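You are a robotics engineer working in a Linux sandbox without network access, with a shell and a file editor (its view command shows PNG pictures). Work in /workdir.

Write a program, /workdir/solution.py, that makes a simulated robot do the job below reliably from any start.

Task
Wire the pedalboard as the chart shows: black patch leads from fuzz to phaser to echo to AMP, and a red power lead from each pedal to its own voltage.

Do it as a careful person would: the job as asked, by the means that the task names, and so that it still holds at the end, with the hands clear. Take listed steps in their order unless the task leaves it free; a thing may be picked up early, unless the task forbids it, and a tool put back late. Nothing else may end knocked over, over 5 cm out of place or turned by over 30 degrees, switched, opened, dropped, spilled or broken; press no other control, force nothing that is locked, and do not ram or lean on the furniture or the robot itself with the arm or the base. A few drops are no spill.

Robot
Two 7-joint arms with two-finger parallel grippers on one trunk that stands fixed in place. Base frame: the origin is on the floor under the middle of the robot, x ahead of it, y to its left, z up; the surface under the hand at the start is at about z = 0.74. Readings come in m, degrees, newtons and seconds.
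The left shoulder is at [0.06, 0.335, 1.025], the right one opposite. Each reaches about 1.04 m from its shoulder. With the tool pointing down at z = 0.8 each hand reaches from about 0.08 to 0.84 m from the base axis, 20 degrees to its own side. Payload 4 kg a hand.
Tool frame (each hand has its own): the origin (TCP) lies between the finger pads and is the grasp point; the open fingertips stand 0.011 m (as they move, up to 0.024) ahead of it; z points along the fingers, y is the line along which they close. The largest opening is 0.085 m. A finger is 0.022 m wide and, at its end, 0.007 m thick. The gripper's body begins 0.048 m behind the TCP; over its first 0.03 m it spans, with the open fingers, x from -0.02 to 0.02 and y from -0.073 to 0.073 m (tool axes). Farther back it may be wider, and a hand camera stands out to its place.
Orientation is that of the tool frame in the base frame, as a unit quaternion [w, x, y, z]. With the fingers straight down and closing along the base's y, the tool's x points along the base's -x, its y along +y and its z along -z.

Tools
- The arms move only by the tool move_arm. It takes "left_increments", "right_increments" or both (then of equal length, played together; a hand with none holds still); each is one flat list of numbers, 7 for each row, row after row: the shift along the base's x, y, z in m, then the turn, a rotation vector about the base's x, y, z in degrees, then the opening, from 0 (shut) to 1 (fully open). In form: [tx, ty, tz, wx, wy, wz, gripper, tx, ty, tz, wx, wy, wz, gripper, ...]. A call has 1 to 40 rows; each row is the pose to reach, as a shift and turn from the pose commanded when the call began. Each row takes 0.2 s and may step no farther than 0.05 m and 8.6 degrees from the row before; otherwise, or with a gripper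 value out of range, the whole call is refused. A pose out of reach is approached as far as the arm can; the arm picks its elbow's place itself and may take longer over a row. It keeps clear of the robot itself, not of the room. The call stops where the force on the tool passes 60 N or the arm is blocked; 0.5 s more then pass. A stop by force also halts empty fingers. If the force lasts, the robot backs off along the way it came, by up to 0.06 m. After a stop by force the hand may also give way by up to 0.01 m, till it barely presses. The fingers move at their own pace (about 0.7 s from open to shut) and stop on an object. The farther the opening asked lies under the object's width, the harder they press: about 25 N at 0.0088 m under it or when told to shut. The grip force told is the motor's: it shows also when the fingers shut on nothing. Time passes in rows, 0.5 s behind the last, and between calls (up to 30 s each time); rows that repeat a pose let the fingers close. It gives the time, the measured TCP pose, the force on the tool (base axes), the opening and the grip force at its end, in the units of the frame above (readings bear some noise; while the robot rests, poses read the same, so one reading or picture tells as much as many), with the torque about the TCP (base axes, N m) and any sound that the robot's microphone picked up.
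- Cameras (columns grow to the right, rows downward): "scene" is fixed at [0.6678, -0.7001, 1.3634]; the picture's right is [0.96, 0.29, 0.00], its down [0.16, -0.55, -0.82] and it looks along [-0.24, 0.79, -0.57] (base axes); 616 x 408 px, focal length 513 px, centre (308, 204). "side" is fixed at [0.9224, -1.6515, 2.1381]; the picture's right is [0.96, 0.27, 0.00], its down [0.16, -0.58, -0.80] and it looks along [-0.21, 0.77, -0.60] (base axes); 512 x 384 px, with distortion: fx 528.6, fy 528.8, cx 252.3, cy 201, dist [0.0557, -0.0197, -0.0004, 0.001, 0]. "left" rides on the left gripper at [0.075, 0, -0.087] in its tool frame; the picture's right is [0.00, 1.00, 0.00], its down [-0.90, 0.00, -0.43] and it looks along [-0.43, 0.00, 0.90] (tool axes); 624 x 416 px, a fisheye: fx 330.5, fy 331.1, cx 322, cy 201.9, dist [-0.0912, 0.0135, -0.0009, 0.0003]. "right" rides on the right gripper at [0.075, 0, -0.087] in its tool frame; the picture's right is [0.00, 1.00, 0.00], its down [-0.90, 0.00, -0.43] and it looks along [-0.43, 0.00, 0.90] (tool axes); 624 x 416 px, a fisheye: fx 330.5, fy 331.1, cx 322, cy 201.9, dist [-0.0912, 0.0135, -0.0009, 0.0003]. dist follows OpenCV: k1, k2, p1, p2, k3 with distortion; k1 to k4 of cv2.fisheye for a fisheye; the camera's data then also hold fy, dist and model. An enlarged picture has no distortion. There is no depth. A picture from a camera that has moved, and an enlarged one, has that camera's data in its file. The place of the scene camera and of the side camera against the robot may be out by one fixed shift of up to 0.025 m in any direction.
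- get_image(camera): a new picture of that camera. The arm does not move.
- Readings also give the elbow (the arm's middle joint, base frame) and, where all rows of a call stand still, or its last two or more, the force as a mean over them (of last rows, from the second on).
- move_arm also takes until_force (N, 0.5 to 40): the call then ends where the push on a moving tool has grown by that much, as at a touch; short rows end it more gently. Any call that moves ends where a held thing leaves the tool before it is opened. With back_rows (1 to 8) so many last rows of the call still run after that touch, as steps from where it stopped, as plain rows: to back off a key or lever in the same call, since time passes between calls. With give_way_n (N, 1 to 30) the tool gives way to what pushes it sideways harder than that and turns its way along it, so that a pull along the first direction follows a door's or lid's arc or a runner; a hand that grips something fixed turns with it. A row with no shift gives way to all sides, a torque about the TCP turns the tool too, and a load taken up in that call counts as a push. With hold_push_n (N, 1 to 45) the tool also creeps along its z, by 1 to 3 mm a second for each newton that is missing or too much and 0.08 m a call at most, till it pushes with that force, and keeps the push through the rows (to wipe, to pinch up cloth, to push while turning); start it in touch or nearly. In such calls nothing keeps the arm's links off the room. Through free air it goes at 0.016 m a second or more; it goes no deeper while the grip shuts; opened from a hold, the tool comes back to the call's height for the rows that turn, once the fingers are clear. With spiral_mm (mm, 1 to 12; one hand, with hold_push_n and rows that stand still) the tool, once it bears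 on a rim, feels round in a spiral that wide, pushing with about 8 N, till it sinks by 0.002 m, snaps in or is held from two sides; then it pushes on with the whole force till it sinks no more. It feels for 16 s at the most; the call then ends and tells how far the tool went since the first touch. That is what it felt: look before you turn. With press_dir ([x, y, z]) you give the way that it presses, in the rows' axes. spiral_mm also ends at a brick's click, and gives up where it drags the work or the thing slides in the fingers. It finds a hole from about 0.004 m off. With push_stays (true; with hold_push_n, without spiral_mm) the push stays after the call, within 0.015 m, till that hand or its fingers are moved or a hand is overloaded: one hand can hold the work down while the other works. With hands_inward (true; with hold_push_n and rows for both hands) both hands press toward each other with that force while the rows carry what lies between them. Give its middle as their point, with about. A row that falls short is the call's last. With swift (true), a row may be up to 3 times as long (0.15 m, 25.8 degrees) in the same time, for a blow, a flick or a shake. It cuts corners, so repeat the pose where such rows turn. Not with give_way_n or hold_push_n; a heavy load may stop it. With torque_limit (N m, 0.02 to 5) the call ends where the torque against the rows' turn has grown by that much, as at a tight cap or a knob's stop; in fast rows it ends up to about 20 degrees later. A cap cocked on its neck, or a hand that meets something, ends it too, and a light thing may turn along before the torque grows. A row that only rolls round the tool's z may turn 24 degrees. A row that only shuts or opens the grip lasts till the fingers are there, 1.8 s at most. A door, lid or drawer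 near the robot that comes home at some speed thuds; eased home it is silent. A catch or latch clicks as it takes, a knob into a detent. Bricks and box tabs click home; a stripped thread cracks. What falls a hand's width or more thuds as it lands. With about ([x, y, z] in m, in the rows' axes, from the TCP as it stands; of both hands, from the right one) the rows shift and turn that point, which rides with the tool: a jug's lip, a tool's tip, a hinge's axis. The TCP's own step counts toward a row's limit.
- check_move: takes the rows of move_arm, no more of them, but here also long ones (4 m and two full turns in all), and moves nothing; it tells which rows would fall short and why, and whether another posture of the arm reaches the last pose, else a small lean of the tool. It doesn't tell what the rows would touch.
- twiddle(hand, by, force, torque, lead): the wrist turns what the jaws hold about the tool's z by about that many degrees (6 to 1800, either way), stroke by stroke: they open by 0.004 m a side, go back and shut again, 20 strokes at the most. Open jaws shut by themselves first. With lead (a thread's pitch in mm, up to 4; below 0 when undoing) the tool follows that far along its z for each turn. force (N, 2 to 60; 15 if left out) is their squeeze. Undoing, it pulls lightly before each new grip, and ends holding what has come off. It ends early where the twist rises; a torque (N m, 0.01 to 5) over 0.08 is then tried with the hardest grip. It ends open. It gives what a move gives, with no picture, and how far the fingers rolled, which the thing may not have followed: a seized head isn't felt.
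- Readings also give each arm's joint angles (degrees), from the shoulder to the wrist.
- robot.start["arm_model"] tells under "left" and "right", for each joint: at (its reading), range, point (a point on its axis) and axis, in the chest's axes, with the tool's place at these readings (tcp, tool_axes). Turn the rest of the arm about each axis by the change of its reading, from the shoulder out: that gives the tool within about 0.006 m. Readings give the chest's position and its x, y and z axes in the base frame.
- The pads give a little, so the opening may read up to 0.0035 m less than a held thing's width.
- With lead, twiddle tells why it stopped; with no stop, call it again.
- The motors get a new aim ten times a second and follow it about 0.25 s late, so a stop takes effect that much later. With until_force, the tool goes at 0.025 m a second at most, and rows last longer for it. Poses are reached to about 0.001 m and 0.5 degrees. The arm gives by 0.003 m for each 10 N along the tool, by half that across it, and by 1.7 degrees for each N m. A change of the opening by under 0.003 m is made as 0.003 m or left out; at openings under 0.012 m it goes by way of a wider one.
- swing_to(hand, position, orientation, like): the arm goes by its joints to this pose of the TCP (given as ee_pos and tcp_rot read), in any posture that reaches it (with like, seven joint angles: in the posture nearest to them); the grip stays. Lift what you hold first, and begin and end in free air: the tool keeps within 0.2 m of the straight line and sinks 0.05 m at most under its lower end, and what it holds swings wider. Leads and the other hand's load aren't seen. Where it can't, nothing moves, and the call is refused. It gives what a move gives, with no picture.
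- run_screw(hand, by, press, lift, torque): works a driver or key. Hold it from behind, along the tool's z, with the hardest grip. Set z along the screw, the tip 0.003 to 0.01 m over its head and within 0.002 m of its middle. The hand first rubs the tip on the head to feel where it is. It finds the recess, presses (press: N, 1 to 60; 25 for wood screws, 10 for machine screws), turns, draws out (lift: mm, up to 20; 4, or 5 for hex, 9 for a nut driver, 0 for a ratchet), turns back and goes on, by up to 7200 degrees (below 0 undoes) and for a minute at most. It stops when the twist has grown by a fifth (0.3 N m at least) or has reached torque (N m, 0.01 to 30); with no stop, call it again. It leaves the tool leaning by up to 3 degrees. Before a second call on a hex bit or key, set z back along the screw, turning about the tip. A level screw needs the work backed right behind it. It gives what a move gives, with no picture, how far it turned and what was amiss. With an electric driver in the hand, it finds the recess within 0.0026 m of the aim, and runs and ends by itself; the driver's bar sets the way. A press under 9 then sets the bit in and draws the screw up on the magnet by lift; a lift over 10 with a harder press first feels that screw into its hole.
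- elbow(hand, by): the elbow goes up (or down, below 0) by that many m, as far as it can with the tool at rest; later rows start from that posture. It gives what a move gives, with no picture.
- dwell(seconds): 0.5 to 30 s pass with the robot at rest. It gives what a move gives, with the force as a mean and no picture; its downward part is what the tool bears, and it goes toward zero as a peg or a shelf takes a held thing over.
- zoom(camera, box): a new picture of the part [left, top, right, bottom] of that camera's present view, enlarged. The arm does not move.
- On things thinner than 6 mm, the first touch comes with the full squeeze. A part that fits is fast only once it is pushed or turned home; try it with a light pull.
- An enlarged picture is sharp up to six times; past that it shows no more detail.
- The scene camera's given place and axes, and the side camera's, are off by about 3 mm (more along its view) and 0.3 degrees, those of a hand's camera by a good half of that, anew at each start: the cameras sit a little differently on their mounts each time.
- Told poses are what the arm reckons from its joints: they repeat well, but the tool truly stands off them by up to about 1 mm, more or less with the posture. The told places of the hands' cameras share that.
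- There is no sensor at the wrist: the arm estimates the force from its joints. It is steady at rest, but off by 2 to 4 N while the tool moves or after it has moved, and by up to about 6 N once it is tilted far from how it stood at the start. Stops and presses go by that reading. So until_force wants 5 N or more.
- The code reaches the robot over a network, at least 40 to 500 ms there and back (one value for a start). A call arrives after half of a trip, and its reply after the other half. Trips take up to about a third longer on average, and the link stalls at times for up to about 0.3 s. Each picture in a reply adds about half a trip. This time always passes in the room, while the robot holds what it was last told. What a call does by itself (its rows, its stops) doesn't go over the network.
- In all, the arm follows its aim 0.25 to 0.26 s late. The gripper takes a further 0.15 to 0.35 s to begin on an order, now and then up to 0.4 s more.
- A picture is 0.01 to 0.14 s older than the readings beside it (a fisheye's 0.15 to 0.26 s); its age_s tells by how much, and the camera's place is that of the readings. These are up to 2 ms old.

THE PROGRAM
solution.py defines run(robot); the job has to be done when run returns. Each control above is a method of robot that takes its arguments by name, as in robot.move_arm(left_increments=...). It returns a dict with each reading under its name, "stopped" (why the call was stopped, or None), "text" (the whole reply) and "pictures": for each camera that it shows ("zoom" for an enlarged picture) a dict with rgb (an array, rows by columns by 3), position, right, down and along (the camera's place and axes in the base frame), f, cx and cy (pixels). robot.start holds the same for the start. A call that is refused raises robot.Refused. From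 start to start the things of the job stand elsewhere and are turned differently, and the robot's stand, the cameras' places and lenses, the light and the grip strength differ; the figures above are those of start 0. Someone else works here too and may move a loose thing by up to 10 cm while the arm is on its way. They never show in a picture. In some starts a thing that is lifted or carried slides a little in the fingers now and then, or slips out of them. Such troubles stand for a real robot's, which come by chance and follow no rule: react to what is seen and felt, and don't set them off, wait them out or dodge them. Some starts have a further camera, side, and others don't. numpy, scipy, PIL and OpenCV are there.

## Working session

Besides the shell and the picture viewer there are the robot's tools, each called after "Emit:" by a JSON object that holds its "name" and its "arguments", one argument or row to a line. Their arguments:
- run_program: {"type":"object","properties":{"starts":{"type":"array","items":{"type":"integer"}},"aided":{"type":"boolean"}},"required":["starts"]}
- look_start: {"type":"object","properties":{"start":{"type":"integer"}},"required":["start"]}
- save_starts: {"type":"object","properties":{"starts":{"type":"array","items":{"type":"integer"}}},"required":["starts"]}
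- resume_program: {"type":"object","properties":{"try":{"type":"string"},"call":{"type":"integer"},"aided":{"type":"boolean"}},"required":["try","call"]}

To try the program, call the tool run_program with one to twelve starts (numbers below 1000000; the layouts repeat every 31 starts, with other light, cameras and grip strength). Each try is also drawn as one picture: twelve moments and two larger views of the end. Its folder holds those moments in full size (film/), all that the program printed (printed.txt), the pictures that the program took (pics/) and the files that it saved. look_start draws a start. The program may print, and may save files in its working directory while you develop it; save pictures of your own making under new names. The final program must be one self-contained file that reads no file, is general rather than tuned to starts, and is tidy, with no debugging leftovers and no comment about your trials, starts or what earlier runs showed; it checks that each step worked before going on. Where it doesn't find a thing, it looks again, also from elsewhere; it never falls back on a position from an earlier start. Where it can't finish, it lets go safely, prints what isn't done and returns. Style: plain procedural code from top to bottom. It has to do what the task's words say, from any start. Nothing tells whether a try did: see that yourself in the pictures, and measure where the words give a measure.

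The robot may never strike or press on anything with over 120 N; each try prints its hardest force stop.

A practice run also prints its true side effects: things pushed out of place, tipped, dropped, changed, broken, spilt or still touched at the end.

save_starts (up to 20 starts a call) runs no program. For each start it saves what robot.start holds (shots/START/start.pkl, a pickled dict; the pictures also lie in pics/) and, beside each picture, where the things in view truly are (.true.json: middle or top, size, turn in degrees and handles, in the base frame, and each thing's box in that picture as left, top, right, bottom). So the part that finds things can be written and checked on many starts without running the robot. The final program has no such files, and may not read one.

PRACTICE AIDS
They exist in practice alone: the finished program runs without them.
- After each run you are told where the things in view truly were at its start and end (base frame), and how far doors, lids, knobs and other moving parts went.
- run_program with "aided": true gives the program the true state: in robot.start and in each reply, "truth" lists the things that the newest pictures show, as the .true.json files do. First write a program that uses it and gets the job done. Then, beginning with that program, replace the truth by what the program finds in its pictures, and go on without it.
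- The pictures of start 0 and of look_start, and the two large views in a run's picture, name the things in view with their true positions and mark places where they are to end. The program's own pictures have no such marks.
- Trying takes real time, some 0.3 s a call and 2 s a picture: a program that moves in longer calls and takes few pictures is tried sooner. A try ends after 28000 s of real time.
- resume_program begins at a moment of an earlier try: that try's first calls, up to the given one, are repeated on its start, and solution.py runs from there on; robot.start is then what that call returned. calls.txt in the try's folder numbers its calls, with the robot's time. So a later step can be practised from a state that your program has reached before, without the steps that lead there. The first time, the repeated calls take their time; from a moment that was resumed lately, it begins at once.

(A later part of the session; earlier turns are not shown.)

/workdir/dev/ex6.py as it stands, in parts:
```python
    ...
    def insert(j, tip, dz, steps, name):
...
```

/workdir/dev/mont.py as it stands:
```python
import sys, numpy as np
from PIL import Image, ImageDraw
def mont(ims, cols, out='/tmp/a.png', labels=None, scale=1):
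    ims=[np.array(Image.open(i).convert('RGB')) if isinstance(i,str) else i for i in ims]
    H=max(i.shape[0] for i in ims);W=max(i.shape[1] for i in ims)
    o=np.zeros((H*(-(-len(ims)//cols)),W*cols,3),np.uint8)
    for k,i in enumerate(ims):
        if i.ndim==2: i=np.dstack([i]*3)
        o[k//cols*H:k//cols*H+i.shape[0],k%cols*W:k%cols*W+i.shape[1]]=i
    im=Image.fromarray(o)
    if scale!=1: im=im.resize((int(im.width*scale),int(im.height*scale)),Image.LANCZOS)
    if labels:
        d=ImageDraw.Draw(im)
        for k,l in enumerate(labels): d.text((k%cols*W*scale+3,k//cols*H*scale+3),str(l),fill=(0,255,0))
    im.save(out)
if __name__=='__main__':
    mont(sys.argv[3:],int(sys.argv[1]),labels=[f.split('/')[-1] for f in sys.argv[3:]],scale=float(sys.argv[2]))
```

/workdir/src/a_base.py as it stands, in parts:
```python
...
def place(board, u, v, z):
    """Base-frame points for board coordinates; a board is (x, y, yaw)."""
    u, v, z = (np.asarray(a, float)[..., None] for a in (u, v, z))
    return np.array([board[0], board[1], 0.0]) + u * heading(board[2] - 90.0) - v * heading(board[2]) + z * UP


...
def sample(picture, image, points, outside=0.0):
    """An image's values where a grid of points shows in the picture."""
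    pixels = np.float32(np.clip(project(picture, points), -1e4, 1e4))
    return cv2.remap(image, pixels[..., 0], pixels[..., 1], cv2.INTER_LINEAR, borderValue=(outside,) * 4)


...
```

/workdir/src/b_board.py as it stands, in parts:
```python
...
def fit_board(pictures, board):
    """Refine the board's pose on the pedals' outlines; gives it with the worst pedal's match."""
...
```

Emit:
{"name": "run_program", "arguments": {
  "starts": [0,1,3,4,5,7,10,14,18,21,24,25],
  "aided": true
}}

```text
start 0: the program ran to its end; ended at 26 s after 11 calls; force stops 0; side effects: none; picture: runs/010_start0/film.png
truly, at the start (base frame, m): patch lead middle [0.26, 0.07, 0.743]; patch plug middle [0.342, -0.002, 0.746], turned -122.0 degrees; patch plug middle [0.36, 0.028, 0.746], turned 59.0 degrees; patch lead middle [0.4, 0.041, 0.743]; patch plug middle [0.425, -0.066, 0.746], turned -157.0 degrees; patch plug middle [0.458, -0.051, 0.746], turned -157.0 degrees; patch lead middle [0.432, 0.113, 0.747]; patch plug middle [0.504, 0.031, 0.746], turned -136.0 degrees; patch plug middle [0.515, 0.054, 0.748], turned -134.0 degrees; power lead middle [0.593, -0.231, 0.743]; power plug middle [0.508, -0.181, 0.745], turned 49.0 degrees; power plug middle [0.531, -0.155, 0.745], turned 49.0 degrees; power lead middle [0.607, -0.166, 0.743]; power plug middle [0.526, -0.11, 0.745], turned 45.0 degrees; power plug middle [0.551, -0.085, 0.745], turned 45.0 degrees; power lead middle [0.67, -0.131, 0.743]
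truly, at the end (base frame, m): patch lead middle [0.26, 0.07, 0.743]; patch plug middle [0.342, -0.002, 0.746], turned -122.0 degrees; patch plug middle [0.36, 0.028, 0.746], turned 59.0 degrees; patch lead middle [0.4, 0.041, 0.743]; patch plug middle [0.425, -0.066, 0.746], turned -157.0 degrees; patch plug middle [0.458, -0.051, 0.746], turned -157.0 degrees; patch lead middle [0.432, 0.113, 0.747]; patch plug middle [0.504, 0.031, 0.746], turned -136.0 degrees; patch plug middle [0.515, 0.054, 0.748], turned -134.0 degrees; power lead middle [0.593, -0.231, 0.743]; power plug middle [0.508, -0.181, 0.745], turned 49.0 degrees; power plug middle [0.531, -0.155, 0.745], turned 49.0 degrees; power lead middle [0.607, -0.166, 0.743]; power plug middle [0.526, -0.11, 0.745], turned 45.0 degrees; power plug middle [0.551, -0.085, 0.745], turned 45.0 degrees; power lead middle [0.67, -0.131, 0.743]
[ 0.40268183  0.21640367 51.        ] 4.126456
True [50.5, -29.8, 73.2, 88.3, 28.6, 99.8, 175.6]
True [-45.9, 8.7, -58.7, 87.9, 7.2, 87.4, 167.0]
20.3 [-43.6, 7.8, -55.4, 88.1, -173.6, -87.2, -12.1]
(array([ 0.41736677, -0.00381429,  1.08749927]), (np.float64(51.0), np.float64(-4.402704131356277), 0.0)) True [15.4, 38.1, -60.2, 61.6, -148.8, -100.4, -14.7] [0.3089, -0.2709, 1.3589] clock: 22.8
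BOARD [0.4105235546784075, 0.2261119033189869, 47.38955343544836] 0.1896209865808487 0.25985121726989746
(array([ 0.56347065, -0.16891165,  1.09116715]), (np.float64(47.38955343544836), np.float64(-1.4207731275109836), 0.0)) True [-5.2, 41.6, -59.3, 53.6, -144.3, -101.3, 8.0] [0.3329, -0.363, 1.3429] clock: 25.6
BOARD [0.4090688500486571, 0.2261954179798566, 47.434363439220164] 0.4101122319698334 0.296309232711792

start 1: the program ran to its end; ended at 27 s after 11 calls; force stops 0; side effects: none; picture: runs/010_start1/film.png
truly, at the start (base frame, m): patch lead middle [0.303, 0.052, 0.743]; patch plug middle [0.354, -0.044, 0.746], turned -143.0 degrees; patch plug middle [0.382, -0.023, 0.746], turned -143.0 degrees; patch lead middle [0.377, 0.07, 0.743]; patch plug middle [0.444, -0.016, 0.746], turned -133.0 degrees; patch plug middle [0.467, 0.01, 0.746], turned -133.0 degrees; patch lead middle [0.439, 0.109, 0.743]; patch plug middle [0.504, 0.022, 0.746], turned -134.0 degrees; patch plug middle [0.528, 0.048, 0.746], turned -134.0 degrees; power lead middle [0.552, -0.257, 0.744]; power plug middle [0.485, -0.184, 0.745], turned -149.0 degrees; power plug middle [0.516, -0.166, 0.745], turned -148.0 degrees; power lead middle [0.528, -0.182, 0.743]; power plug middle [0.455, -0.115, 0.745], turned 36.0 degrees; power plug middle [0.483, -0.094, 0.745], turned 36.0 degrees; power lead middle [0.687, -0.107, 0.743]
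truly, at the end (base frame, m): patch lead middle [0.303, 0.052, 0.743]; patch plug middle [0.354, -0.044, 0.746], turned -143.0 degrees; patch plug middle [0.382, -0.023, 0.746], turned -143.0 degrees; patch lead middle [0.377, 0.07, 0.743]; patch plug middle [0.444, -0.016, 0.746], turned -133.0 degrees; patch plug middle [0.467, 0.01, 0.746], turned -133.0 degrees; patch lead middle [0.439, 0.109, 0.743]; patch plug middle [0.504, 0.022, 0.746], turned -134.0 degrees; patch plug middle [0.528, 0.048, 0.746], turned -134.0 degrees; power lead middle [0.552, -0.257, 0.744]; power plug middle [0.485, -0.184, 0.745], turned -149.0 degrees; power plug middle [0.516, -0.166, 0.745], turned -148.0 degrees; power lead middle [0.528, -0.182, 0.743]; power plug middle [0.455, -0.115, 0.745], turned 36.0 degrees; power plug middle [0.483, -0.094, 0.745], turned 36.0 degrees; power lead middle [0.687, -0.107, 0.743]
[ 0.40268183  0.19240367 51.        ] 3.9570298
True [50.5, -29.8, 73.0, 88.5, 28.8, 99.8, 175.2]
True [-52.4, 11.5, -69.0, 87.7, 10.6, 88.1, 163.6]
20.7 [-50.3, 10.5, -65.9, 87.7, -170.4, -88.0, -15.2]
(array([ 0.43297931, -0.00853441,  1.08389325]), (np.float64(51.0), np.float64(-7.5560452195834635), 0.0)) True [16.6, 42.5, -62.2, 56.2, -144.8, -106.1, -14.3] [0.331, -0.2581, 1.3389] clock: 23.2
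BOARD [0.41311009506489005, 0.19765422973077423, 50.202015245845885] 0.0008629064541310072 0.27224206924438477
(array([ 0.58525559, -0.18938886,  1.09116715]), (np.float64(50.202015245845885), np.float64(-1.4207731275109836), 0.0)) True [-6.7, 44.9, -63.3, 49.1, -139.5, -104.2, 13.2] [0.3501, -0.373, 1.327] clock: 26.2
BOARD [0.4127411725666881, 0.19595786714633695, 50.17453347137176] 0.40762463212013245 0.27336573600769043

start 3: the program crashed; ended at 9 s after 3 calls; force stops 0; side effects: none; picture: runs/010_start3/film.png
truly, at the start (base frame, m): patch lead middle [0.261, -0.162, 0.743]; patch plug middle [0.222, -0.264, 0.746], turned 168.0 degrees; patch plug middle [0.257, -0.271, 0.746], turned 168.0 degrees; patch lead middle [0.321, -0.18, 0.743]; patch plug middle [0.302, -0.287, 0.746], turned 179.0 degrees; patch plug middle [0.337, -0.287, 0.746], turned 179.0 degrees; patch lead middle [0.443, -0.203, 0.743]; patch plug middle [0.411, -0.307, 0.746], turned 172.0 degrees; patch plug middle [0.446, -0.312, 0.746], turned 172.0 degrees; power lead middle [0.216, -0.509, 0.743]; power plug middle [0.211, -0.411, 0.745], turned -7.0 degrees; power plug middle [0.246, -0.415, 0.745], turned -7.0 degrees; power lead middle [0.32, -0.526, 0.743]; power plug middle [0.285, -0.434, 0.745], turned 10.0 degrees; power plug middle [0.319, -0.427, 0.745], turned 10.0 degrees; power lead middle [0.462, -0.487, 0.743]
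truly, at the end (base frame, m): patch lead middle [0.261, -0.162, 0.743]; patch plug middle [0.222, -0.264, 0.746], turned 168.0 degrees; patch plug middle [0.257, -0.271, 0.746], turned 168.0 degrees; patch lead middle [0.321, -0.18, 0.743]; patch plug middle [0.302, -0.287, 0.746], turned 179.0 degrees; patch plug middle [0.337, -0.287, 0.746], turned 179.0 degrees; patch lead middle [0.443, -0.203, 0.743]; patch plug middle [0.411, -0.307, 0.746], turned 172.0 degrees; patch plug middle [0.446, -0.312, 0.746], turned 172.0 degrees; power lead middle [0.216, -0.509, 0.743]; power plug middle [0.211, -0.411, 0.745], turned -7.0 degrees; power plug middle [0.246, -0.415, 0.745], turned -7.0 degrees; power lead middle [0.32, -0.526, 0.743]; power plug middle [0.285, -0.434, 0.745], turned 10.0 degrees; power plug middle [0.319, -0.427, 0.745], turned 10.0 degrees; power lead middle [0.462, -0.487, 0.743]
[ 0.486 -0.09   0.   ] 4.2351036
True [54.5, -35.3, 68.2, 88.6, 33.6, 103.6, 168.5]
True [73.5, 6.7, 78.0, 90.7, -6.4, 87.8, -175.5]
Traceback (most recent call last):
  File "solution.py", line 269, in run
    flip_wrist(robot, 'right'); print(now['clock'], now['right_joint angles'])
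    ~~~~~~~~~~^^^^^^^^^^^^^^^^
  File "solution.py", line 164, in flip_wrist
    note(robot.swing_to(hand=hand, position=now[hand + '_ee_pos'], orientation=now[hand + '_tcp_rot'], like=like))
         ~~~~~~~~~~~~~~^^^^^^^^^^^^^^^^^^^^^^^^^^^^^^^^^^^^^^^^^^^^^^^^^^^^^^^^^^^^^^^^^^^^^^^^^^^^^^^^^^^^^^^^^^
Refused: it found no way there; nothing moved

start 4: the program crashed; ended at 11 s after 3 calls; force stops 0; side effects: none; picture: runs/010_start4/film.png
truly, at the start (base frame, m): patch lead middle [0.263, -0.125, 0.743]; patch plug middle [0.227, -0.228, 0.746], turned 169.0 degrees; patch plug middle [0.262, -0.234, 0.746], turned 170.0 degrees; patch lead middle [0.313, -0.162, 0.743]; patch plug middle [0.301, -0.27, 0.746], turned -177.0 degrees; patch plug middle [0.336, -0.267, 0.746], turned -177.0 degrees; patch lead middle [0.426, -0.188, 0.743]; patch plug middle [0.417, -0.297, 0.746], turned -175.0 degrees; patch plug middle [0.452, -0.294, 0.746], turned -175.0 degrees; power lead middle [0.222, -0.581, 0.743]; power plug middle [0.236, -0.484, 0.745], turned -19.0 degrees; power plug middle [0.27, -0.495, 0.745], turned -19.0 degrees; power lead middle [0.333, -0.457, 0.745]; power plug middle [0.272, -0.377, 0.745], turned 27.0 degrees; power plug middle [0.304, -0.364, 0.745], turned 25.0 degrees; power lead middle [0.393, -0.51, 0.744]
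truly, at the end (base frame, m): patch lead middle [0.263, -0.125, 0.743]; patch plug middle [0.227, -0.228, 0.746], turned 169.0 degrees; patch plug middle [0.262, -0.234, 0.746], turned 170.0 degrees; patch lead middle [0.313, -0.162, 0.743]; patch plug middle [0.301, -0.27, 0.746], turned -177.0 degrees; patch plug middle [0.336, -0.267, 0.746], turned -177.0 degrees; patch lead middle [0.426, -0.188, 0.743]; patch plug middle [0.417, -0.297, 0.746], turned -175.0 degrees; patch plug middle [0.452, -0.294, 0.746], turned -175.0 degrees; power lead middle [0.222, -0.581, 0.743]; power plug middle [0.236, -0.484, 0.745], turned -19.0 degrees; power plug middle [0.27, -0.495, 0.745], turned -19.0 degrees; power lead middle [0.333, -0.457, 0.745]; power plug middle [0.272, -0.377, 0.745], turned 27.0 degrees; power plug middle [0.304, -0.364, 0.745], turned 25.0 degrees; power lead middle [0.393, -0.51, 0.744]
[ 0.478 -0.09   0.   ] 4.2412806
True [50.4, -29.8, 72.8, 88.5, 28.7, 99.7, 175.5]
True [74.2, 26.1, 105.1, 90.7, -25.3, 95.9, -150.3]
Traceback (most recent call last):
  File "solution.py", line 269, in run
    flip_wrist(robot, 'right'); print(now['clock'], now['right_joint angles'])
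    ~~~~~~~~~~^^^^^^^^^^^^^^^^
  File "solution.py", line 164, in flip_wrist
    note(robot.swing_to(hand=hand, position=now[hand + '_ee_pos'], orientation=now[hand + '_tcp_rot'], like=like))
         ~~~~~~~~~~~~~~^^^^^^^^^^^^^^^^^^^^^^^^^^^^^^^^^^^^^^^^^^^^^^^^^^^^^^^^^^^^^^^^^^^^^^^^^^^^^^^^^^^^^^^^^^
Refused: it found no way there; nothing moved

start 5: the program ran to its end; ended at 29 s after 11 calls; force stops 0; side effects: none; picture: runs/010_start5/film.png
truly, at the start (base frame, m): patch lead middle [0.303, 0.006, 0.743]; patch plug middle [0.345, -0.095, 0.746], turned -148.0 degrees; patch plug middle [0.374, -0.076, 0.746], turned 43.0 degrees; patch lead middle [0.391, -0.053, 0.743]; patch plug middle [0.45, -0.146, 0.746], turned -131.0 degrees; patch plug middle [0.473, -0.12, 0.746], turned -132.0 degrees; patch lead middle [0.402, 0.061, 0.743]; patch plug middle [0.473, -0.02, 0.746], turned -129.0 degrees; patch plug middle [0.496, 0.007, 0.746], turned -130.0 degrees; power lead middle [0.582, -0.288, 0.743]; power plug middle [0.496, -0.239, 0.745], turned 50.0 degrees; power plug middle [0.519, -0.213, 0.745], turned 50.0 degrees; power lead middle [0.69, -0.278, 0.754]; power plug middle [0.631, -0.212, 0.745], turned 38.0 degrees; power plug middle [0.657, -0.191, 0.745], turned -142.0 degrees; power lead middle [0.653, -0.197, 0.743]
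truly, at the end (base frame, m): patch lead middle [0.303, 0.006, 0.743]; patch plug middle [0.345, -0.095, 0.746], turned -148.0 degrees; patch plug middle [0.374, -0.076, 0.746], turned 43.0 degrees; patch lead middle [0.391, -0.053, 0.743]; patch plug middle [0.45, -0.146, 0.746], turned -131.0 degrees; patch plug middle [0.473, -0.12, 0.746], turned -132.0 degrees; patch lead middle [0.402, 0.061, 0.743]; patch plug middle [0.473, -0.02, 0.746], turned -129.0 degrees; patch plug middle [0.496, 0.007, 0.746], turned -130.0 degrees; power lead middle [0.582, -0.288, 0.743]; power plug middle [0.496, -0.239, 0.745], turned 50.0 degrees; power plug middle [0.519, -0.213, 0.745], turned 50.0 degrees; power lead middle [0.69, -0.278, 0.754]; power plug middle [0.631, -0.212, 0.745], turned 38.0 degrees; power plug middle [0.657, -0.191, 0.745], turned -142.0 degrees; power lead middle [0.653, -0.197, 0.743]
[ 0.40064758  0.13141932 48.        ] 3.868986
True [52.8, -33.4, 69.7, 88.5, 31.8, 102.1, 170.9]
True [-55.6, 28.9, -96.9, 87.5, 29.0, 95.7, 140.8]
23.4 [-56.1, 27.5, -95.6, 87.7, -152.1, -94.7, -37.9]
(array([ 0.43666718, -0.05274834,  1.08041212]), (np.float64(48.0), np.float64(-10.875280853927517), 0.0)) True [9.0, 47.0, -76.4, 59.2, -137.2, -112.1, -20.5] [0.3612, -0.2929, 1.316] clock: 25.7
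BOARD [0.40953436945640875, 0.1412618836752857, 47.18966098350752] 0.034095264971256256 0.28899478912353516
(array([ 0.57828217, -0.23574711,  1.08749927]), (np.float64(47.18966098350752), np.float64(-4.402704131356277), 0.0)) True [-12.6, 47.8, -72.7, 50.8, -132.4, -109.2, 9.9] [0.358, -0.4072, 1.312] clock: 28.5
BOARD [0.4092436208816814, 0.13924351012308275, 47.3798763282787] 0.33693280816078186 0.2899312973022461

start 7: the program ran to its end; ended at 29 s after 11 calls; force stops 0; side effects: none; picture: runs/010_start7/film.png
truly, at the start (base frame, m): patch lead middle [0.326, 0.09, 0.743]; patch plug middle [0.38, -0.004, 0.746], turned -141.0 degrees; patch plug middle [0.407, 0.018, 0.746], turned -141.0 degrees; patch lead middle [0.351, 0.177, 0.743]; patch plug middle [0.409, 0.085, 0.746], turned -138.0 degrees; patch plug middle [0.435, 0.108, 0.746], turned 42.0 degrees; patch lead middle [0.508, 0.179, 0.743]; patch plug middle [0.547, 0.077, 0.746], turned -150.0 degrees; patch plug middle [0.577, 0.094, 0.746], turned -150.0 degrees; power lead middle [0.535, -0.063, 0.743]; power plug middle [0.483, 0.018, 0.745], turned 28.0 degrees; power plug middle [0.514, 0.035, 0.745], turned -151.0 degrees; power lead middle [0.657, -0.138, 0.743]; power plug middle [0.575, -0.083, 0.745], turned 46.0 degrees; power plug middle [0.599, -0.058, 0.745], turned 46.0 degrees; power lead middle [0.738, -0.109, 0.742]
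truly, at the end (base frame, m): patch lead middle [0.326, 0.09, 0.743]; patch plug middle [0.38, -0.004, 0.746], turned -141.0 degrees; patch plug middle [0.407, 0.018, 0.746], turned -141.0 degrees; patch lead middle [0.351, 0.177, 0.743]; patch plug middle [0.409, 0.085, 0.746], turned -138.0 degrees; patch plug middle [0.435, 0.108, 0.746], turned 42.0 degrees; patch lead middle [0.508, 0.179, 0.743]; patch plug middle [0.547, 0.077, 0.746], turned -150.0 degrees; patch plug middle [0.577, 0.094, 0.746], turned -150.0 degrees; power lead middle [0.535, -0.063, 0.743]; power plug middle [0.483, 0.018, 0.745], turned 28.0 degrees; power plug middle [0.514, 0.035, 0.745], turned -151.0 degrees; power lead middle [0.657, -0.138, 0.743]; power plug middle [0.575, -0.083, 0.745], turned 46.0 degrees; power plug middle [0.599, -0.058, 0.745], turned 46.0 degrees; power lead middle [0.738, -0.109, 0.742]
[ 0.45664758  0.27541932 48.        ] 3.8225522
True [-119.5, 36.4, -108.7, 85.6, 35.6, 104.5, 166.8]
True [-21.3, 5.0, -28.6, 88.3, 2.2, 87.3, 172.7]
20.9 [-37.4, 6.9, -47.5, 88.0, -175.3, -87.3, -10.2]
(array([0.44287131, 0.03594774, 1.09116715]), (np.float64(48.0), np.float64(-1.4207731275109836), 0.0)) True [22.2, 40.1, -53.5, 53.4, -148.7, -100.0, -14.7] [0.3101, -0.237, 1.3501] clock: 23.8
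BOARD [0.4547769504882564, 0.2690696566730482, 51.33595906027707] 0.2672489285469055 0.2772715091705322
(array([ 0.5855349 , -0.17574829,  1.10205045]), (np.float64(51.33595906027707), np.float64(6.500653720345433), 0.0)) True [-10.5, 39.0, -58.6, 55.9, -148.8, -93.3, 15.4] [0.3151, -0.386, 1.3549] clock: 27.3
BOARD [0.45473387959459044, 0.27058559024533746, 47.17656456530641] 0.4031641185283661 0.28104639053344727

start 10: the program crashed; ended at 9 s after 3 calls; force stops 0; side effects: none; picture: runs/010_start10/film.png
truly, at the start (base frame, m): patch lead middle [0.262, -0.151, 0.743]; patch plug middle [0.218, -0.251, 0.746], turned 166.0 degrees; patch plug middle [0.252, -0.259, 0.746], turned 166.0 degrees; patch lead middle [0.325, -0.137, 0.743]; patch plug middle [0.302, -0.244, 0.746], turned 177.0 degrees; patch plug middle [0.337, -0.245, 0.746], turned 177.0 degrees; patch lead middle [0.385, -0.116, 0.743]; patch plug middle [0.368, -0.223, 0.746], turned 180.0 degrees; patch plug middle [0.403, -0.223, 0.746], turned 180.0 degrees; power lead middle [0.254, -0.462, 0.743]; power plug middle [0.215, -0.372, 0.745], turned 13.0 degrees; power plug middle [0.249, -0.364, 0.745], turned 13.0 degrees; power lead middle [0.333, -0.443, 0.743]; power plug middle [0.301, -0.351, 0.745], turned 11.0 degrees; power plug middle [0.335, -0.344, 0.745], turned -169.0 degrees; power lead middle [0.402, -0.498, 0.742]
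truly, at the end (base frame, m): patch lead middle [0.262, -0.151, 0.743]; patch plug middle [0.218, -0.251, 0.746], turned 166.0 degrees; patch plug middle [0.252, -0.259, 0.746], turned 166.0 degrees; patch lead middle [0.325, -0.137, 0.743]; patch plug middle [0.302, -0.244, 0.746], turned 177.0 degrees; patch plug middle [0.337, -0.245, 0.746], turned 177.0 degrees; patch lead middle [0.385, -0.116, 0.743]; patch plug middle [0.368, -0.223, 0.746], turned 180.0 degrees; patch plug middle [0.403, -0.223, 0.746], turned 180.0 degrees; power lead middle [0.254, -0.462, 0.743]; power plug middle [0.215, -0.372, 0.745], turned 13.0 degrees; power plug middle [0.249, -0.364, 0.745], turned 13.0 degrees; power lead middle [0.333, -0.443, 0.743]; power plug middle [0.301, -0.351, 0.745], turned 11.0 degrees; power plug middle [0.335, -0.344, 0.745], turned -169.0 degrees; power lead middle [0.402, -0.498, 0.742]
[ 0.438 -0.05   0.   ] 4.224422
True [50.4, -29.8, 72.9, 88.4, 28.7, 99.8, 175.4]
True [73.7, 6.6, 78.2, 90.8, -6.3, 87.6, -175.4]
Traceback (most recent call last):
  File "solution.py", line 269, in run
    flip_wrist(robot, 'right'); print(now['clock'], now['right_joint angles'])
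    ~~~~~~~~~~^^^^^^^^^^^^^^^^
  File "solution.py", line 164, in flip_wrist
    note(robot.swing_to(hand=hand, position=now[hand + '_ee_pos'], orientation=now[hand + '_tcp_rot'], like=like))
         ~~~~~~~~~~~~~~^^^^^^^^^^^^^^^^^^^^^^^^^^^^^^^^^^^^^^^^^^^^^^^^^^^^^^^^^^^^^^^^^^^^^^^^^^^^^^^^^^^^^^^^^^
Refused: it found no way there; nothing moved

start 14: the program ran to its end; ended at 26 s after 11 calls; force stops 0; side effects: none; picture: runs/010_start14/film.png
truly, at the start (base frame, m): patch lead middle [0.337, 0.071, 0.743]; patch plug middle [0.401, -0.018, 0.746], turned -135.0 degrees; patch plug middle [0.425, 0.007, 0.746], turned -135.0 degrees; patch lead middle [0.362, 0.116, 0.743]; patch plug middle [0.44, 0.04, 0.746], turned -125.0 degrees; patch plug middle [0.46, 0.069, 0.746], turned -125.0 degrees; patch lead middle [0.444, 0.18, 0.743]; patch plug middle [0.513, 0.095, 0.746], turned -132.0 degrees; patch plug middle [0.536, 0.121, 0.746], turned -132.0 degrees; power lead middle [0.64, -0.206, 0.743]; power plug middle [0.565, -0.158, 0.745], turned 66.0 degrees; power plug middle [0.579, -0.126, 0.745], turned -114.0 degrees; power lead middle [0.595, -0.07, 0.743]; power plug middle [0.51, -0.019, 0.745], turned 49.0 degrees; power plug middle [0.533, 0.007, 0.745], turned 49.0 degrees; power lead middle [0.68, -0.071, 0.743]
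truly, at the end (base frame, m): patch lead middle [0.337, 0.071, 0.743]; patch plug middle [0.401, -0.018, 0.746], turned -135.0 degrees; patch plug middle [0.425, 0.007, 0.746], turned -135.0 degrees; patch lead middle [0.362, 0.116, 0.743]; patch plug middle [0.44, 0.04, 0.746], turned -125.0 degrees; patch plug middle [0.46, 0.069, 0.746], turned -125.0 degrees; patch lead middle [0.444, 0.18, 0.743]; patch plug middle [0.513, 0.095, 0.746], turned -132.0 degrees; patch plug middle [0.536, 0.121, 0.746], turned -132.0 degrees; power lead middle [0.64, -0.206, 0.743]; power plug middle [0.565, -0.158, 0.745], turned 66.0 degrees; power plug middle [0.579, -0.126, 0.745], turned -114.0 degrees; power lead middle [0.595, -0.07, 0.743]; power plug middle [0.51, -0.019, 0.745], turned 49.0 degrees; power plug middle [0.533, 0.007, 0.745], turned 49.0 degrees; power lead middle [0.68, -0.071, 0.743]
[ 0.42130076  0.2850909  54.        ] 4.1014833
True [-119.4, 36.6, -108.7, 85.5, 35.6, 104.6, 166.7]
True [-17.6, 4.6, -24.2, 88.5, 1.6, 87.2, 173.5]
19.9 [-38.5, 6.6, -48.4, 88.2, -175.4, -87.0, -9.7]
(array([0.43263155, 0.04549116, 1.09116715]), (np.float64(54.0), np.float64(-1.4207731275109836), 0.0)) True [23.7, 40.7, -54.8, 52.8, -147.7, -100.9, -11.0] [0.3109, -0.2289, 1.347] clock: 22.6
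BOARD [0.4186256867188234, 0.28247924469614627, 51.3212729972703] 0.08761903643608093 0.28232693672180176
(array([ 0.56586688, -0.14163967,  1.09848232]), (np.float64(51.3212729972703), np.float64(4.027373385103608), 0.0)) True [-5.7, 38.9, -58.1, 56.7, -148.1, -94.4, 11.0] [0.3179, -0.364, 1.3561] clock: 25.4
BOARD [0.418180956295397, 0.2830266689509189, 51.385255690793784] 0.44288939237594604 0.29648470878601074

start 18: the program crashed; ended at 8 s after 3 calls; force stops 0; side effects: none; picture: runs/010_start18/film.png
truly, at the start (base frame, m): patch lead middle [0.27, -0.031, 0.743]; patch plug middle [0.266, -0.14, 0.746], turned -173.0 degrees; patch plug middle [0.303, -0.135, 0.747], turned 94.0 degrees; patch lead middle [0.317, -0.146, 0.743]; patch plug middle [0.336, -0.253, 0.746], turned -161.0 degrees; patch plug middle [0.369, -0.242, 0.746], turned -161.0 degrees; patch lead middle [0.44, -0.078, 0.743]; patch plug middle [0.444, -0.186, 0.746], turned -169.0 degrees; patch plug middle [0.479, -0.179, 0.746], turned -169.0 degrees; power lead middle [0.266, -0.424, 0.743]; power plug middle [0.269, -0.325, 0.745], turned -12.0 degrees; power plug middle [0.303, -0.332, 0.745], turned -12.0 degrees; power lead middle [0.378, -0.488, 0.743]; power plug middle [0.342, -0.396, 0.745], turned 11.0 degrees; power plug middle [0.376, -0.389, 0.745], turned 11.0 degrees; power lead middle [0.434, -0.389, 0.743]
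truly, at the end (base frame, m): patch lead middle [0.27, -0.031, 0.743]; patch plug middle [0.266, -0.14, 0.746], turned -173.0 degrees; patch plug middle [0.303, -0.135, 0.747], turned 94.0 degrees; patch lead middle [0.317, -0.146, 0.743]; patch plug middle [0.336, -0.253, 0.746], turned -161.0 degrees; patch plug middle [0.369, -0.242, 0.746], turned -161.0 degrees; patch lead middle [0.44, -0.078, 0.743]; patch plug middle [0.444, -0.186, 0.746], turned -169.0 degrees; patch plug middle [0.479, -0.179, 0.746], turned -169.0 degrees; power lead middle [0.266, -0.424, 0.743]; power plug middle [0.269, -0.325, 0.745], turned -12.0 degrees; power plug middle [0.303, -0.332, 0.745], turned -12.0 degrees; power lead middle [0.378, -0.488, 0.743]; power plug middle [0.342, -0.396, 0.745], turned 11.0 degrees; power plug middle [0.376, -0.389, 0.745], turned 11.0 degrees; power lead middle [0.434, -0.389, 0.743]
[ 0.526 -0.034  0.   ] 3.991426
True [50.3, -29.8, 72.8, 88.5, 28.7, 99.7, 175.5]
True [72.2, 6.4, 76.4, 90.7, -6.1, 87.8, -175.8]
Traceback (most recent call last):
  File "solution.py", line 269, in run
    flip_wrist(robot, 'right'); print(now['clock'], now['right_joint angles'])
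    ~~~~~~~~~~^^^^^^^^^^^^^^^^
  File "solution.py", line 164, in flip_wrist
    note(robot.swing_to(hand=hand, position=now[hand + '_ee_pos'], orientation=now[hand + '_tcp_rot'], like=like))
         ~~~~~~~~~~~~~~^^^^^^^^^^^^^^^^^^^^^^^^^^^^^^^^^^^^^^^^^^^^^^^^^^^^^^^^^^^^^^^^^^^^^^^^^^^^^^^^^^^^^^^^^^
Refused: it found no way there; nothing moved

start 21: the program ran to its end; ended at 28 s after 11 calls; force stops 0; side effects: none; picture: runs/010_start21/film.png
truly, at the start (base frame, m): patch lead middle [0.372, 0.03, 0.743]; patch plug middle [0.44, -0.055, 0.746], turned -132.0 degrees; patch plug middle [0.464, -0.029, 0.746], turned -132.0 degrees; patch lead middle [0.429, 0.096, 0.743]; patch plug middle [0.49, 0.006, 0.746], turned -137.0 degrees; patch plug middle [0.516, 0.03, 0.746], turned -137.0 degrees; patch lead middle [0.501, 0.174, 0.743]; patch plug middle [0.555, 0.08, 0.746], turned -141.0 degrees; patch plug middle [0.582, 0.102, 0.746], turned -141.0 degrees; power lead middle [0.58, -0.181, 0.743]; power plug middle [0.502, -0.12, 0.745], turned 42.0 degrees; power plug middle [0.528, -0.097, 0.745], turned 42.0 degrees; power lead middle [0.757, -0.132, 0.744]; power plug middle [0.688, -0.065, 0.745], turned 42.0 degrees; power plug middle [0.715, -0.041, 0.745], turned 41.0 degrees; power lead middle [0.701, -0.067, 0.742]
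truly, at the end (base frame, m): patch lead middle [0.372, 0.03, 0.743]; patch plug middle [0.44, -0.055, 0.746], turned -132.0 degrees; patch plug middle [0.464, -0.029, 0.746], turned -132.0 degrees; patch lead middle [0.429, 0.096, 0.743]; patch plug middle [0.49, 0.006, 0.746], turned -137.0 degrees; patch plug middle [0.516, 0.03, 0.746], turned -137.0 degrees; patch lead middle [0.501, 0.174, 0.743]; patch plug middle [0.555, 0.08, 0.746], turned -141.0 degrees; patch plug middle [0.582, 0.102, 0.746], turned -141.0 degrees; power lead middle [0.58, -0.181, 0.743]; power plug middle [0.502, -0.12, 0.745], turned 42.0 degrees; power plug middle [0.528, -0.097, 0.745], turned 42.0 degrees; power lead middle [0.757, -0.132, 0.744]; power plug middle [0.688, -0.065, 0.745], turned 42.0 degrees; power plug middle [0.715, -0.041, 0.745], turned 41.0 degrees; power lead middle [0.701, -0.067, 0.742]
[ 0.47118167  0.30210765 45.        ] 3.872446
True [-119.2, 36.6, -108.4, 85.3, 35.5, 104.7, 166.8]
True [-24.8, 5.2, -32.8, 88.4, 2.8, 87.1, 171.9]
20.6 [-34.4, 6.3, -44.3, 88.1, -175.6, -87.2, -10.0]
(array([0.42669486, 0.0454888 , 1.09484293]), (np.float64(45.0), np.float64(1.3885135761115066), 0.0)) True [21.6, 37.2, -53.9, 58.0, -150.1, -95.6, -20.2] [0.296, -0.2449, 1.363] clock: 23.4
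BOARD [0.4698584980223854, 0.2985958809208721, 45.00299510368087] 0.032103829085826874 0.29057955741882324
(array([ 0.56953046, -0.13915099,  1.09848232]), (np.float64(45.00299510368087), np.float64(4.027373385103608), 0.0)) True [-3.7, 38.8, -55.5, 55.3, -148.6, -94.9, 5.5] [0.318, -0.3549, 1.3558] clock: 26.9
BOARD [0.4694034017868901, 0.29662204115364477, 45.11422790285045] 0.46474966406822205 0.2955780029296875

start 24: the program ran to its end; ended at 26 s after 11 calls; force stops 0; side effects: none; picture: runs/010_start24/film.png
truly, at the start (base frame, m): patch lead middle [0.301, 0.076, 0.743]; patch plug middle [0.378, -0.001, 0.746], turned -126.0 degrees; patch plug middle [0.399, 0.028, 0.746], turned -126.0 degrees; patch lead middle [0.349, 0.182, 0.743]; patch plug middle [0.402, 0.087, 0.746], turned -142.0 degrees; patch plug middle [0.43, 0.109, 0.746], turned -142.0 degrees; patch lead middle [0.461, 0.205, 0.743]; patch plug middle [0.534, 0.124, 0.746], turned -129.0 degrees; patch plug middle [0.556, 0.152, 0.746], turned -129.0 degrees; power lead middle [0.594, -0.209, 0.743]; power plug middle [0.515, -0.149, 0.745], turned 42.0 degrees; power plug middle [0.546, -0.121, 0.745], turned 37.0 degrees; power lead middle [0.507, -0.118, 0.743]; power plug middle [0.454, -0.034, 0.745], turned 22.0 degrees; power plug middle [0.487, -0.021, 0.745], turned -49.0 degrees; power lead middle [0.711, -0.052, 0.743]
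truly, at the end (base frame, m): patch lead middle [0.301, 0.076, 0.743]; patch plug middle [0.378, -0.001, 0.746], turned -126.0 degrees; patch plug middle [0.399, 0.028, 0.746], turned -126.0 degrees; patch lead middle [0.349, 0.182, 0.743]; patch plug middle [0.402, 0.087, 0.746], turned -142.0 degrees; patch plug middle [0.43, 0.109, 0.746], turned -142.0 degrees; patch lead middle [0.461, 0.205, 0.743]; patch plug middle [0.534, 0.124, 0.746], turned -129.0 degrees; patch plug middle [0.556, 0.152, 0.746], turned -129.0 degrees; power lead middle [0.594, -0.209, 0.743]; power plug middle [0.515, -0.149, 0.745], turned 42.0 degrees; power plug middle [0.546, -0.121, 0.745], turned 37.0 degrees; power lead middle [0.507, -0.118, 0.743]; power plug middle [0.454, -0.034, 0.745], turned 22.0 degrees; power plug middle [0.487, -0.021, 0.745], turned -49.0 degrees; power lead middle [0.711, -0.052, 0.743]
[ 0.43264758  0.31541932 48.        ] 3.9927025
True [-119.4, 36.0, -107.8, 85.3, 35.1, 104.4, 167.7]
True [-25.6, 5.1, -33.2, 88.4, 2.6, 87.1, 172.5]
19.2 [-39.0, 6.7, -49.1, 88.2, -175.1, -87.1, -9.8]
(array([0.41887131, 0.07594774, 1.09116715]), (np.float64(48.0), np.float64(-1.4207731275109836), 0.0)) True [28.7, 42.2, -53.5, 49.4, -147.2, -101.9, -19.2] [0.3081, -0.2029, 1.3401] clock: 22.2
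BOARD [0.42998633970672084, 0.32147948085681305, 47.40972617034588] 0.018767112866044044 0.30384254455566406
(array([ 0.54795269, -0.11169573,  1.09848232]), (np.float64(47.40972617034588), np.float64(4.027373385103608), 0.0)) True [-2.6, 38.1, -58.1, 57.8, -148.7, -94.0, 3.3] [0.3151, -0.3499, 1.3592] clock: 25.0
BOARD [0.4299302617841727, 0.3189924478472462, 47.55174987177968] 0.45114943385124207 0.270937442779541

start 25: the program crashed; ended at 7 s after 3 calls; force stops 0; side effects: none; picture: runs/010_start25/film.png
truly, at the start (base frame, m): patch lead middle [0.347, 0.16, 0.743]; patch plug middle [0.396, 0.063, 0.746], turned -144.0 degrees; patch plug middle [0.424, 0.083, 0.746], turned -145.0 degrees; patch lead middle [0.424, 0.157, 0.743]; patch plug middle [0.487, 0.068, 0.746], turned -135.0 degrees; patch plug middle [0.512, 0.093, 0.746], turned -136.0 degrees; patch lead middle [0.439, 0.213, 0.743]; patch plug middle [0.517, 0.136, 0.746], turned -125.0 degrees; patch plug middle [0.537, 0.165, 0.746], turned -125.0 degrees; power lead middle [0.58, -0.11, 0.743]; power plug middle [0.506, -0.044, 0.745], turned 38.0 degrees; power plug middle [0.534, -0.023, 0.745], turned 38.0 degrees; power lead middle [0.663, -0.052, 0.743]; power plug middle [0.576, -0.005, 0.745], turned 51.0 degrees; power plug middle [0.598, 0.022, 0.745], turned 51.0 degrees; power lead middle [0.711, -0.009, 0.743]
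truly, at the end (base frame, m): patch lead middle [0.347, 0.16, 0.743]; patch plug middle [0.396, 0.063, 0.746], turned -144.0 degrees; patch plug middle [0.424, 0.083, 0.746], turned -145.0 degrees; patch lead middle [0.424, 0.157, 0.743]; patch plug middle [0.487, 0.068, 0.746], turned -135.0 degrees; patch plug middle [0.512, 0.093, 0.746], turned -136.0 degrees; patch lead middle [0.439, 0.213, 0.743]; patch plug middle [0.517, 0.136, 0.746], turned -125.0 degrees; patch plug middle [0.537, 0.165, 0.746], turned -125.0 degrees; power lead middle [0.58, -0.11, 0.743]; power plug middle [0.506, -0.044, 0.745], turned 38.0 degrees; power plug middle [0.534, -0.023, 0.745], turned 38.0 degrees; power lead middle [0.663, -0.052, 0.743]; power plug middle [0.576, -0.005, 0.745], turned 51.0 degrees; power plug middle [0.598, 0.022, 0.745], turned 51.0 degrees; power lead middle [0.711, -0.009, 0.743]
[ 0.43730076  0.3010909  54.        ] 4.2893972
True [-119.4, 36.3, -108.3, 85.4, 35.4, 104.4, 167.1]
True [-7.5, 4.3, -13.5, 88.5, 1.0, 87.4, 174.1]
Traceback (most recent call last):
  File "solution.py", line 269, in run
    flip_wrist(robot, 'right'); print(now['clock'], now['right_joint angles'])
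    ~~~~~~~~~~^^^^^^^^^^^^^^^^
  File "solution.py", line 164, in flip_wrist
    note(robot.swing_to(hand=hand, position=now[hand + '_ee_pos'], orientation=now[hand + '_tcp_rot'], like=like))
         ~~~~~~~~~~~~~~^^^^^^^^^^^^^^^^^^^^^^^^^^^^^^^^^^^^^^^^^^^^^^^^^^^^^^^^^^^^^^^^^^^^^^^^^^^^^^^^^^^^^^^^^^
Refused: it found no way there; nothing moved
```

```bash
cd /workdir; python3 - <<'E'
import pickle,numpy as np
for i in range(31):
    s=pickle.load(open(f'shots/{i}/start.pkl','rb'))
    if i%3==0 or i in(4,10,25): print(i,*[(np.round(s[h+'_ee_pos'],2).tolist(),np.int32(s[h+'_joint angles']).tolist()) for h in('left','right')])
E
ls runs/010_start1/pics; python3 dev/mont.py 3 0.9 runs/010_start1/pics/00[5-9]*.png runs/010_start1/pics/01*.png
```

```text
0 ([0.43, 0.15, 1.07], [0, 17, -34, 84, 9, 80, 144]) ([0.5, -0.21, 1.03], [-16, 29, -52, 81, 23, 79, 144])
3 ([0.37, -0.03, 1.09], [49, 23, 0, 67, 0, 88, 131]) ([0.38, -0.52, 1.1], [-1, 7, 34, 90, -4, 83, -143])
4 ([0.45, -0.09, 1.03], [49, 38, 6, 54, -3, 87, 135]) ([0.34, -0.48, 1.02], [-2, 3, 27, 108, -1, 68, -149])
6 ([0.51, 0.18, 1.03], [-5, 29, -40, 77, 18, 79, 145]) ([0.47, -0.28, 1.01], [-38, 35, -75, 92, 34, 79, 138])
9 ([0.43, 0.17, 1.1], [-19, 22, -64, 81, 20, 88, 136]) ([0.49, -0.24, 1.07], [-27, 29, -65, 79, 26, 87, 143])
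10 ([0.54, -0.05, 1.08], [34, 48, -14, 26, 11, 105, 138]) ([0.51, -0.54, 1.05], [0, 29, 45, 73, -20, 85, -137])
12 ([0.42, 0.19, 1.08], [-27, 24, -73, 86, 23, 86, 134]) ([0.5, -0.21, 1.04], [-18, 32, -59, 80, 27, 82, 140])
15 ([0.54, 0.07, 1.08], [17, 35, -23, 54, 12, 92, 143]) ([0.52, -0.4, 1.05], [29, 30, 64, 81, -27, 85, -146])
18 ([0.54, -0.01, 1.07], [36, 41, 3, 40, -2, 97, 145]) ([0.43, -0.46, 1.1], [31, 18, 70, 86, -17, 87, -141])
21 ([0.47, 0.28, 1.06], [-21, 18, -40, 85, 12, 80, 160]) ([0.44, -0.14, 1.08], [0, 19, -38, 81, 12, 82, 142])
24 ([0.46, 0.29, 1.09], [-37, 22, -63, 83, 19, 86, 154]) ([0.44, -0.15, 1.05], [-1, 19, -38, 86, 12, 78, 142])
25 ([0.48, 0.26, 1.03], [-25, 24, -51, 88, 19, 76, 151]) ([0.45, -0.1, 1.11], [17, 21, -21, 70, 7, 89, 142])
27 ([0.54, -0.08, 1.01], [41, 48, 4, 38, -3, 93, 140]) ([0.49, -0.57, 1.01], [-10, 28, 30, 79, -14, 76, -138])
30 ([0.42, 0.18, 1.1], [-8, 14, -39, 82, 8, 86, 149]) ([0.5, -0.21, 1.02], [-21, 33, -62, 83, 29, 81, 138])
000_left.json
000_left.png
000_right.json
000_right.png
000_scene.json
000_scene.png
000_side.json
000_side.png
007_zoom.json
007_zoom.png
008_zoom.json
008_zoom.png
009_right.json
009_right.png
012_zoom.json
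012_zoom.png
013_zoom.json
013_zoom.png
014_right.json
014_right.png
```

View /tmp/a.png

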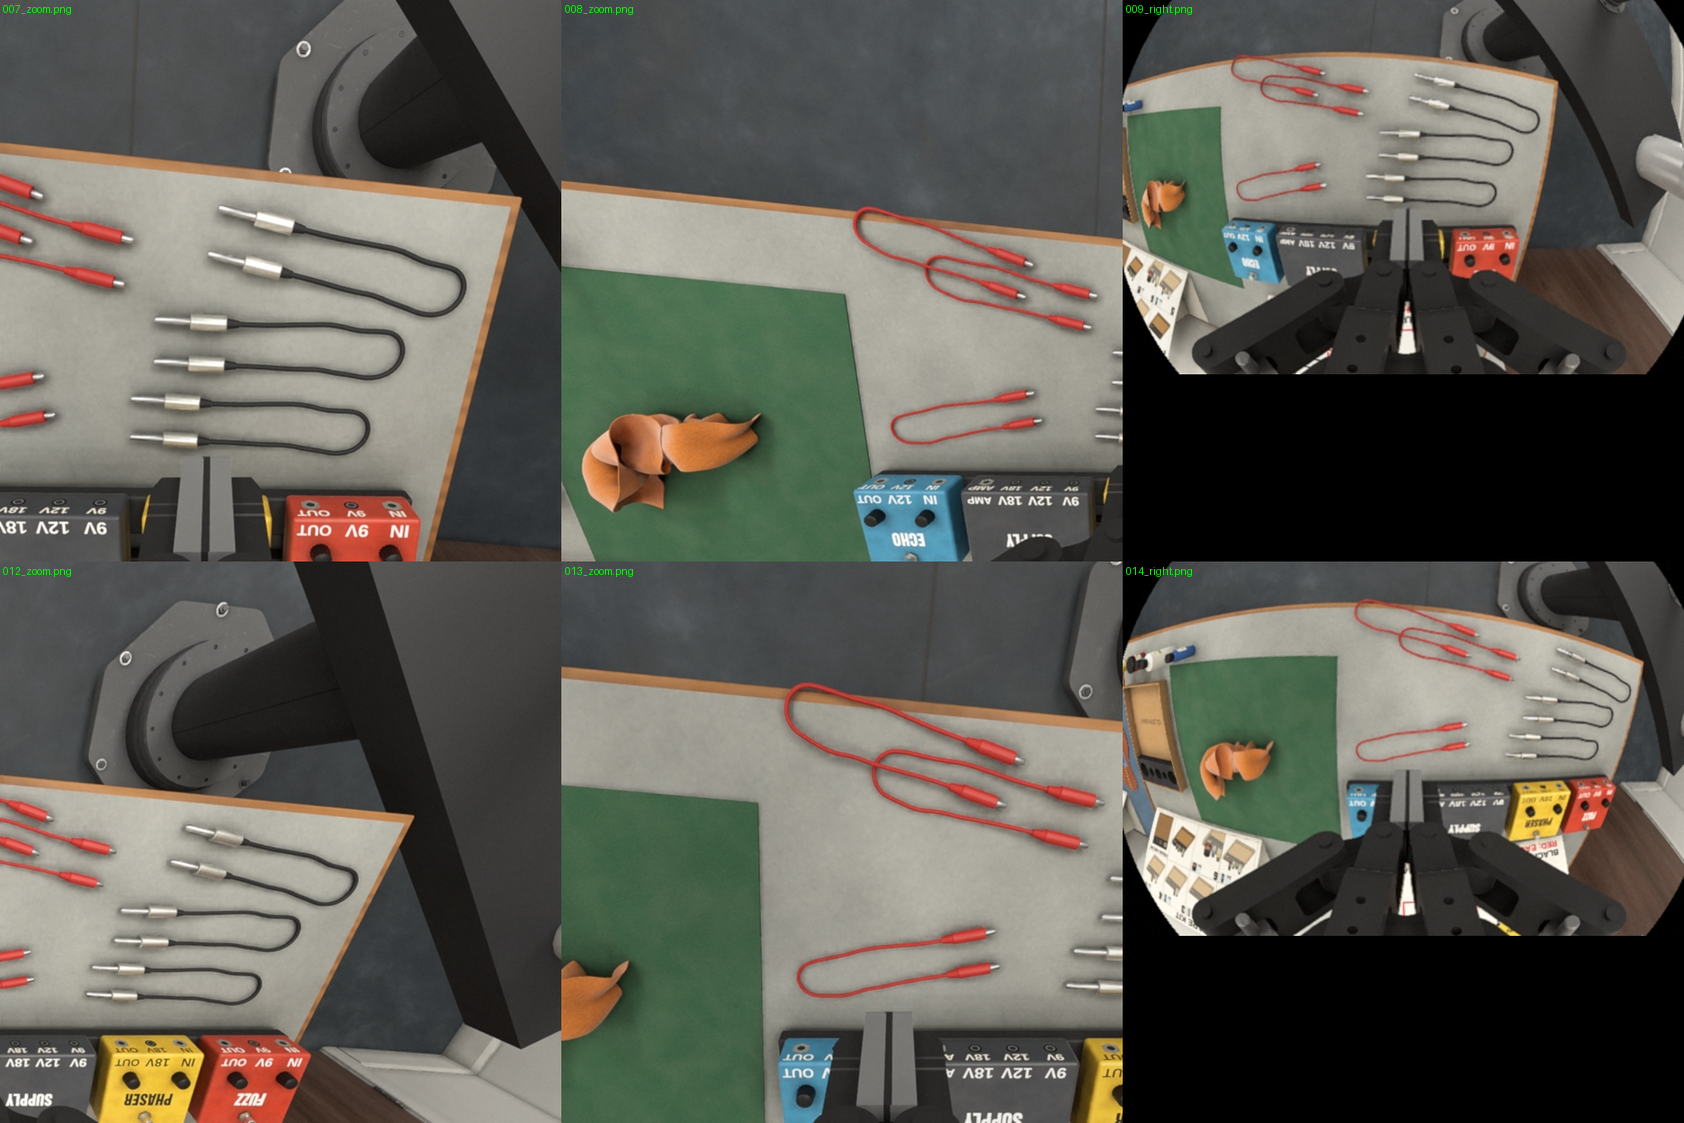

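```bash
cd /workdir
cat > dev/ld.py <<'E'
import json,glob,sys,os,numpy as np,cv2,types
from PIL import Image
sys.path.insert(0,'/workdir/dev')
from mont import mont
def load(f):
    p=json.load(open(f[:-4]+'.json')); p['rgb']=np.array(Image.open(f).convert('RGB')); return p
def pics(run,pat='*zoom'): return [load(f) for f in sorted(glob.glob(f'/workdir/runs/{run}/pics/{pat}.png'))]
def lib():
    m=types.ModuleType('S'); exec(compile(''.join(open(f).read() for f in sorted(glob.glob('/workdir/src/*.py'))),'sol','exec'),m.__dict__); return m
E
python3 - <<'E'
import sys; sys.path.insert(0,'dev')
from ld import *
S=lib(); T=[]
for st in (0,1,5,7,14,21,24):
    r=f'010_start{st}'; P=pics(r); b=np.array(json.load(open(f'runs/{r}/truth0.38.json'))['board'])
    b,q=S.fit_board(P,b); print(st,b,q)
    v,u=np.mgrid[-0.02:0.32:0.001,-0.08:0.6:0.001]
    G=S.place(b,u,v,0.746)
    a=S.sample(P[0],P[0]['rgb'],G); c=S.sample(P[3],P[3]['rgb'],G); a[:,340:]=c[:,340:]; T.append(a)
mont(T,2,labels=[0,1,5,7,14,21,24])
E
```

```text
0 [ 0.40981311  0.22660896 47.34616642] 0.46972307562828064
1 [ 0.41310866  0.19694723 50.15552227] 0.43473246693611145
5 [ 0.40960749  0.14032814 47.2480804 ] 0.3984169065952301
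7 [ 0.4544797   0.27215504 47.08266156] 0.4454151690006256
14 [ 0.41830931  0.28270818 51.36166306] 0.44644954800605774
21 [ 0.46952447  0.29737767 45.14993325] 0.5065815448760986
24 [ 0.42995739  0.32050697 47.42074852] 0.5196598172187805
```

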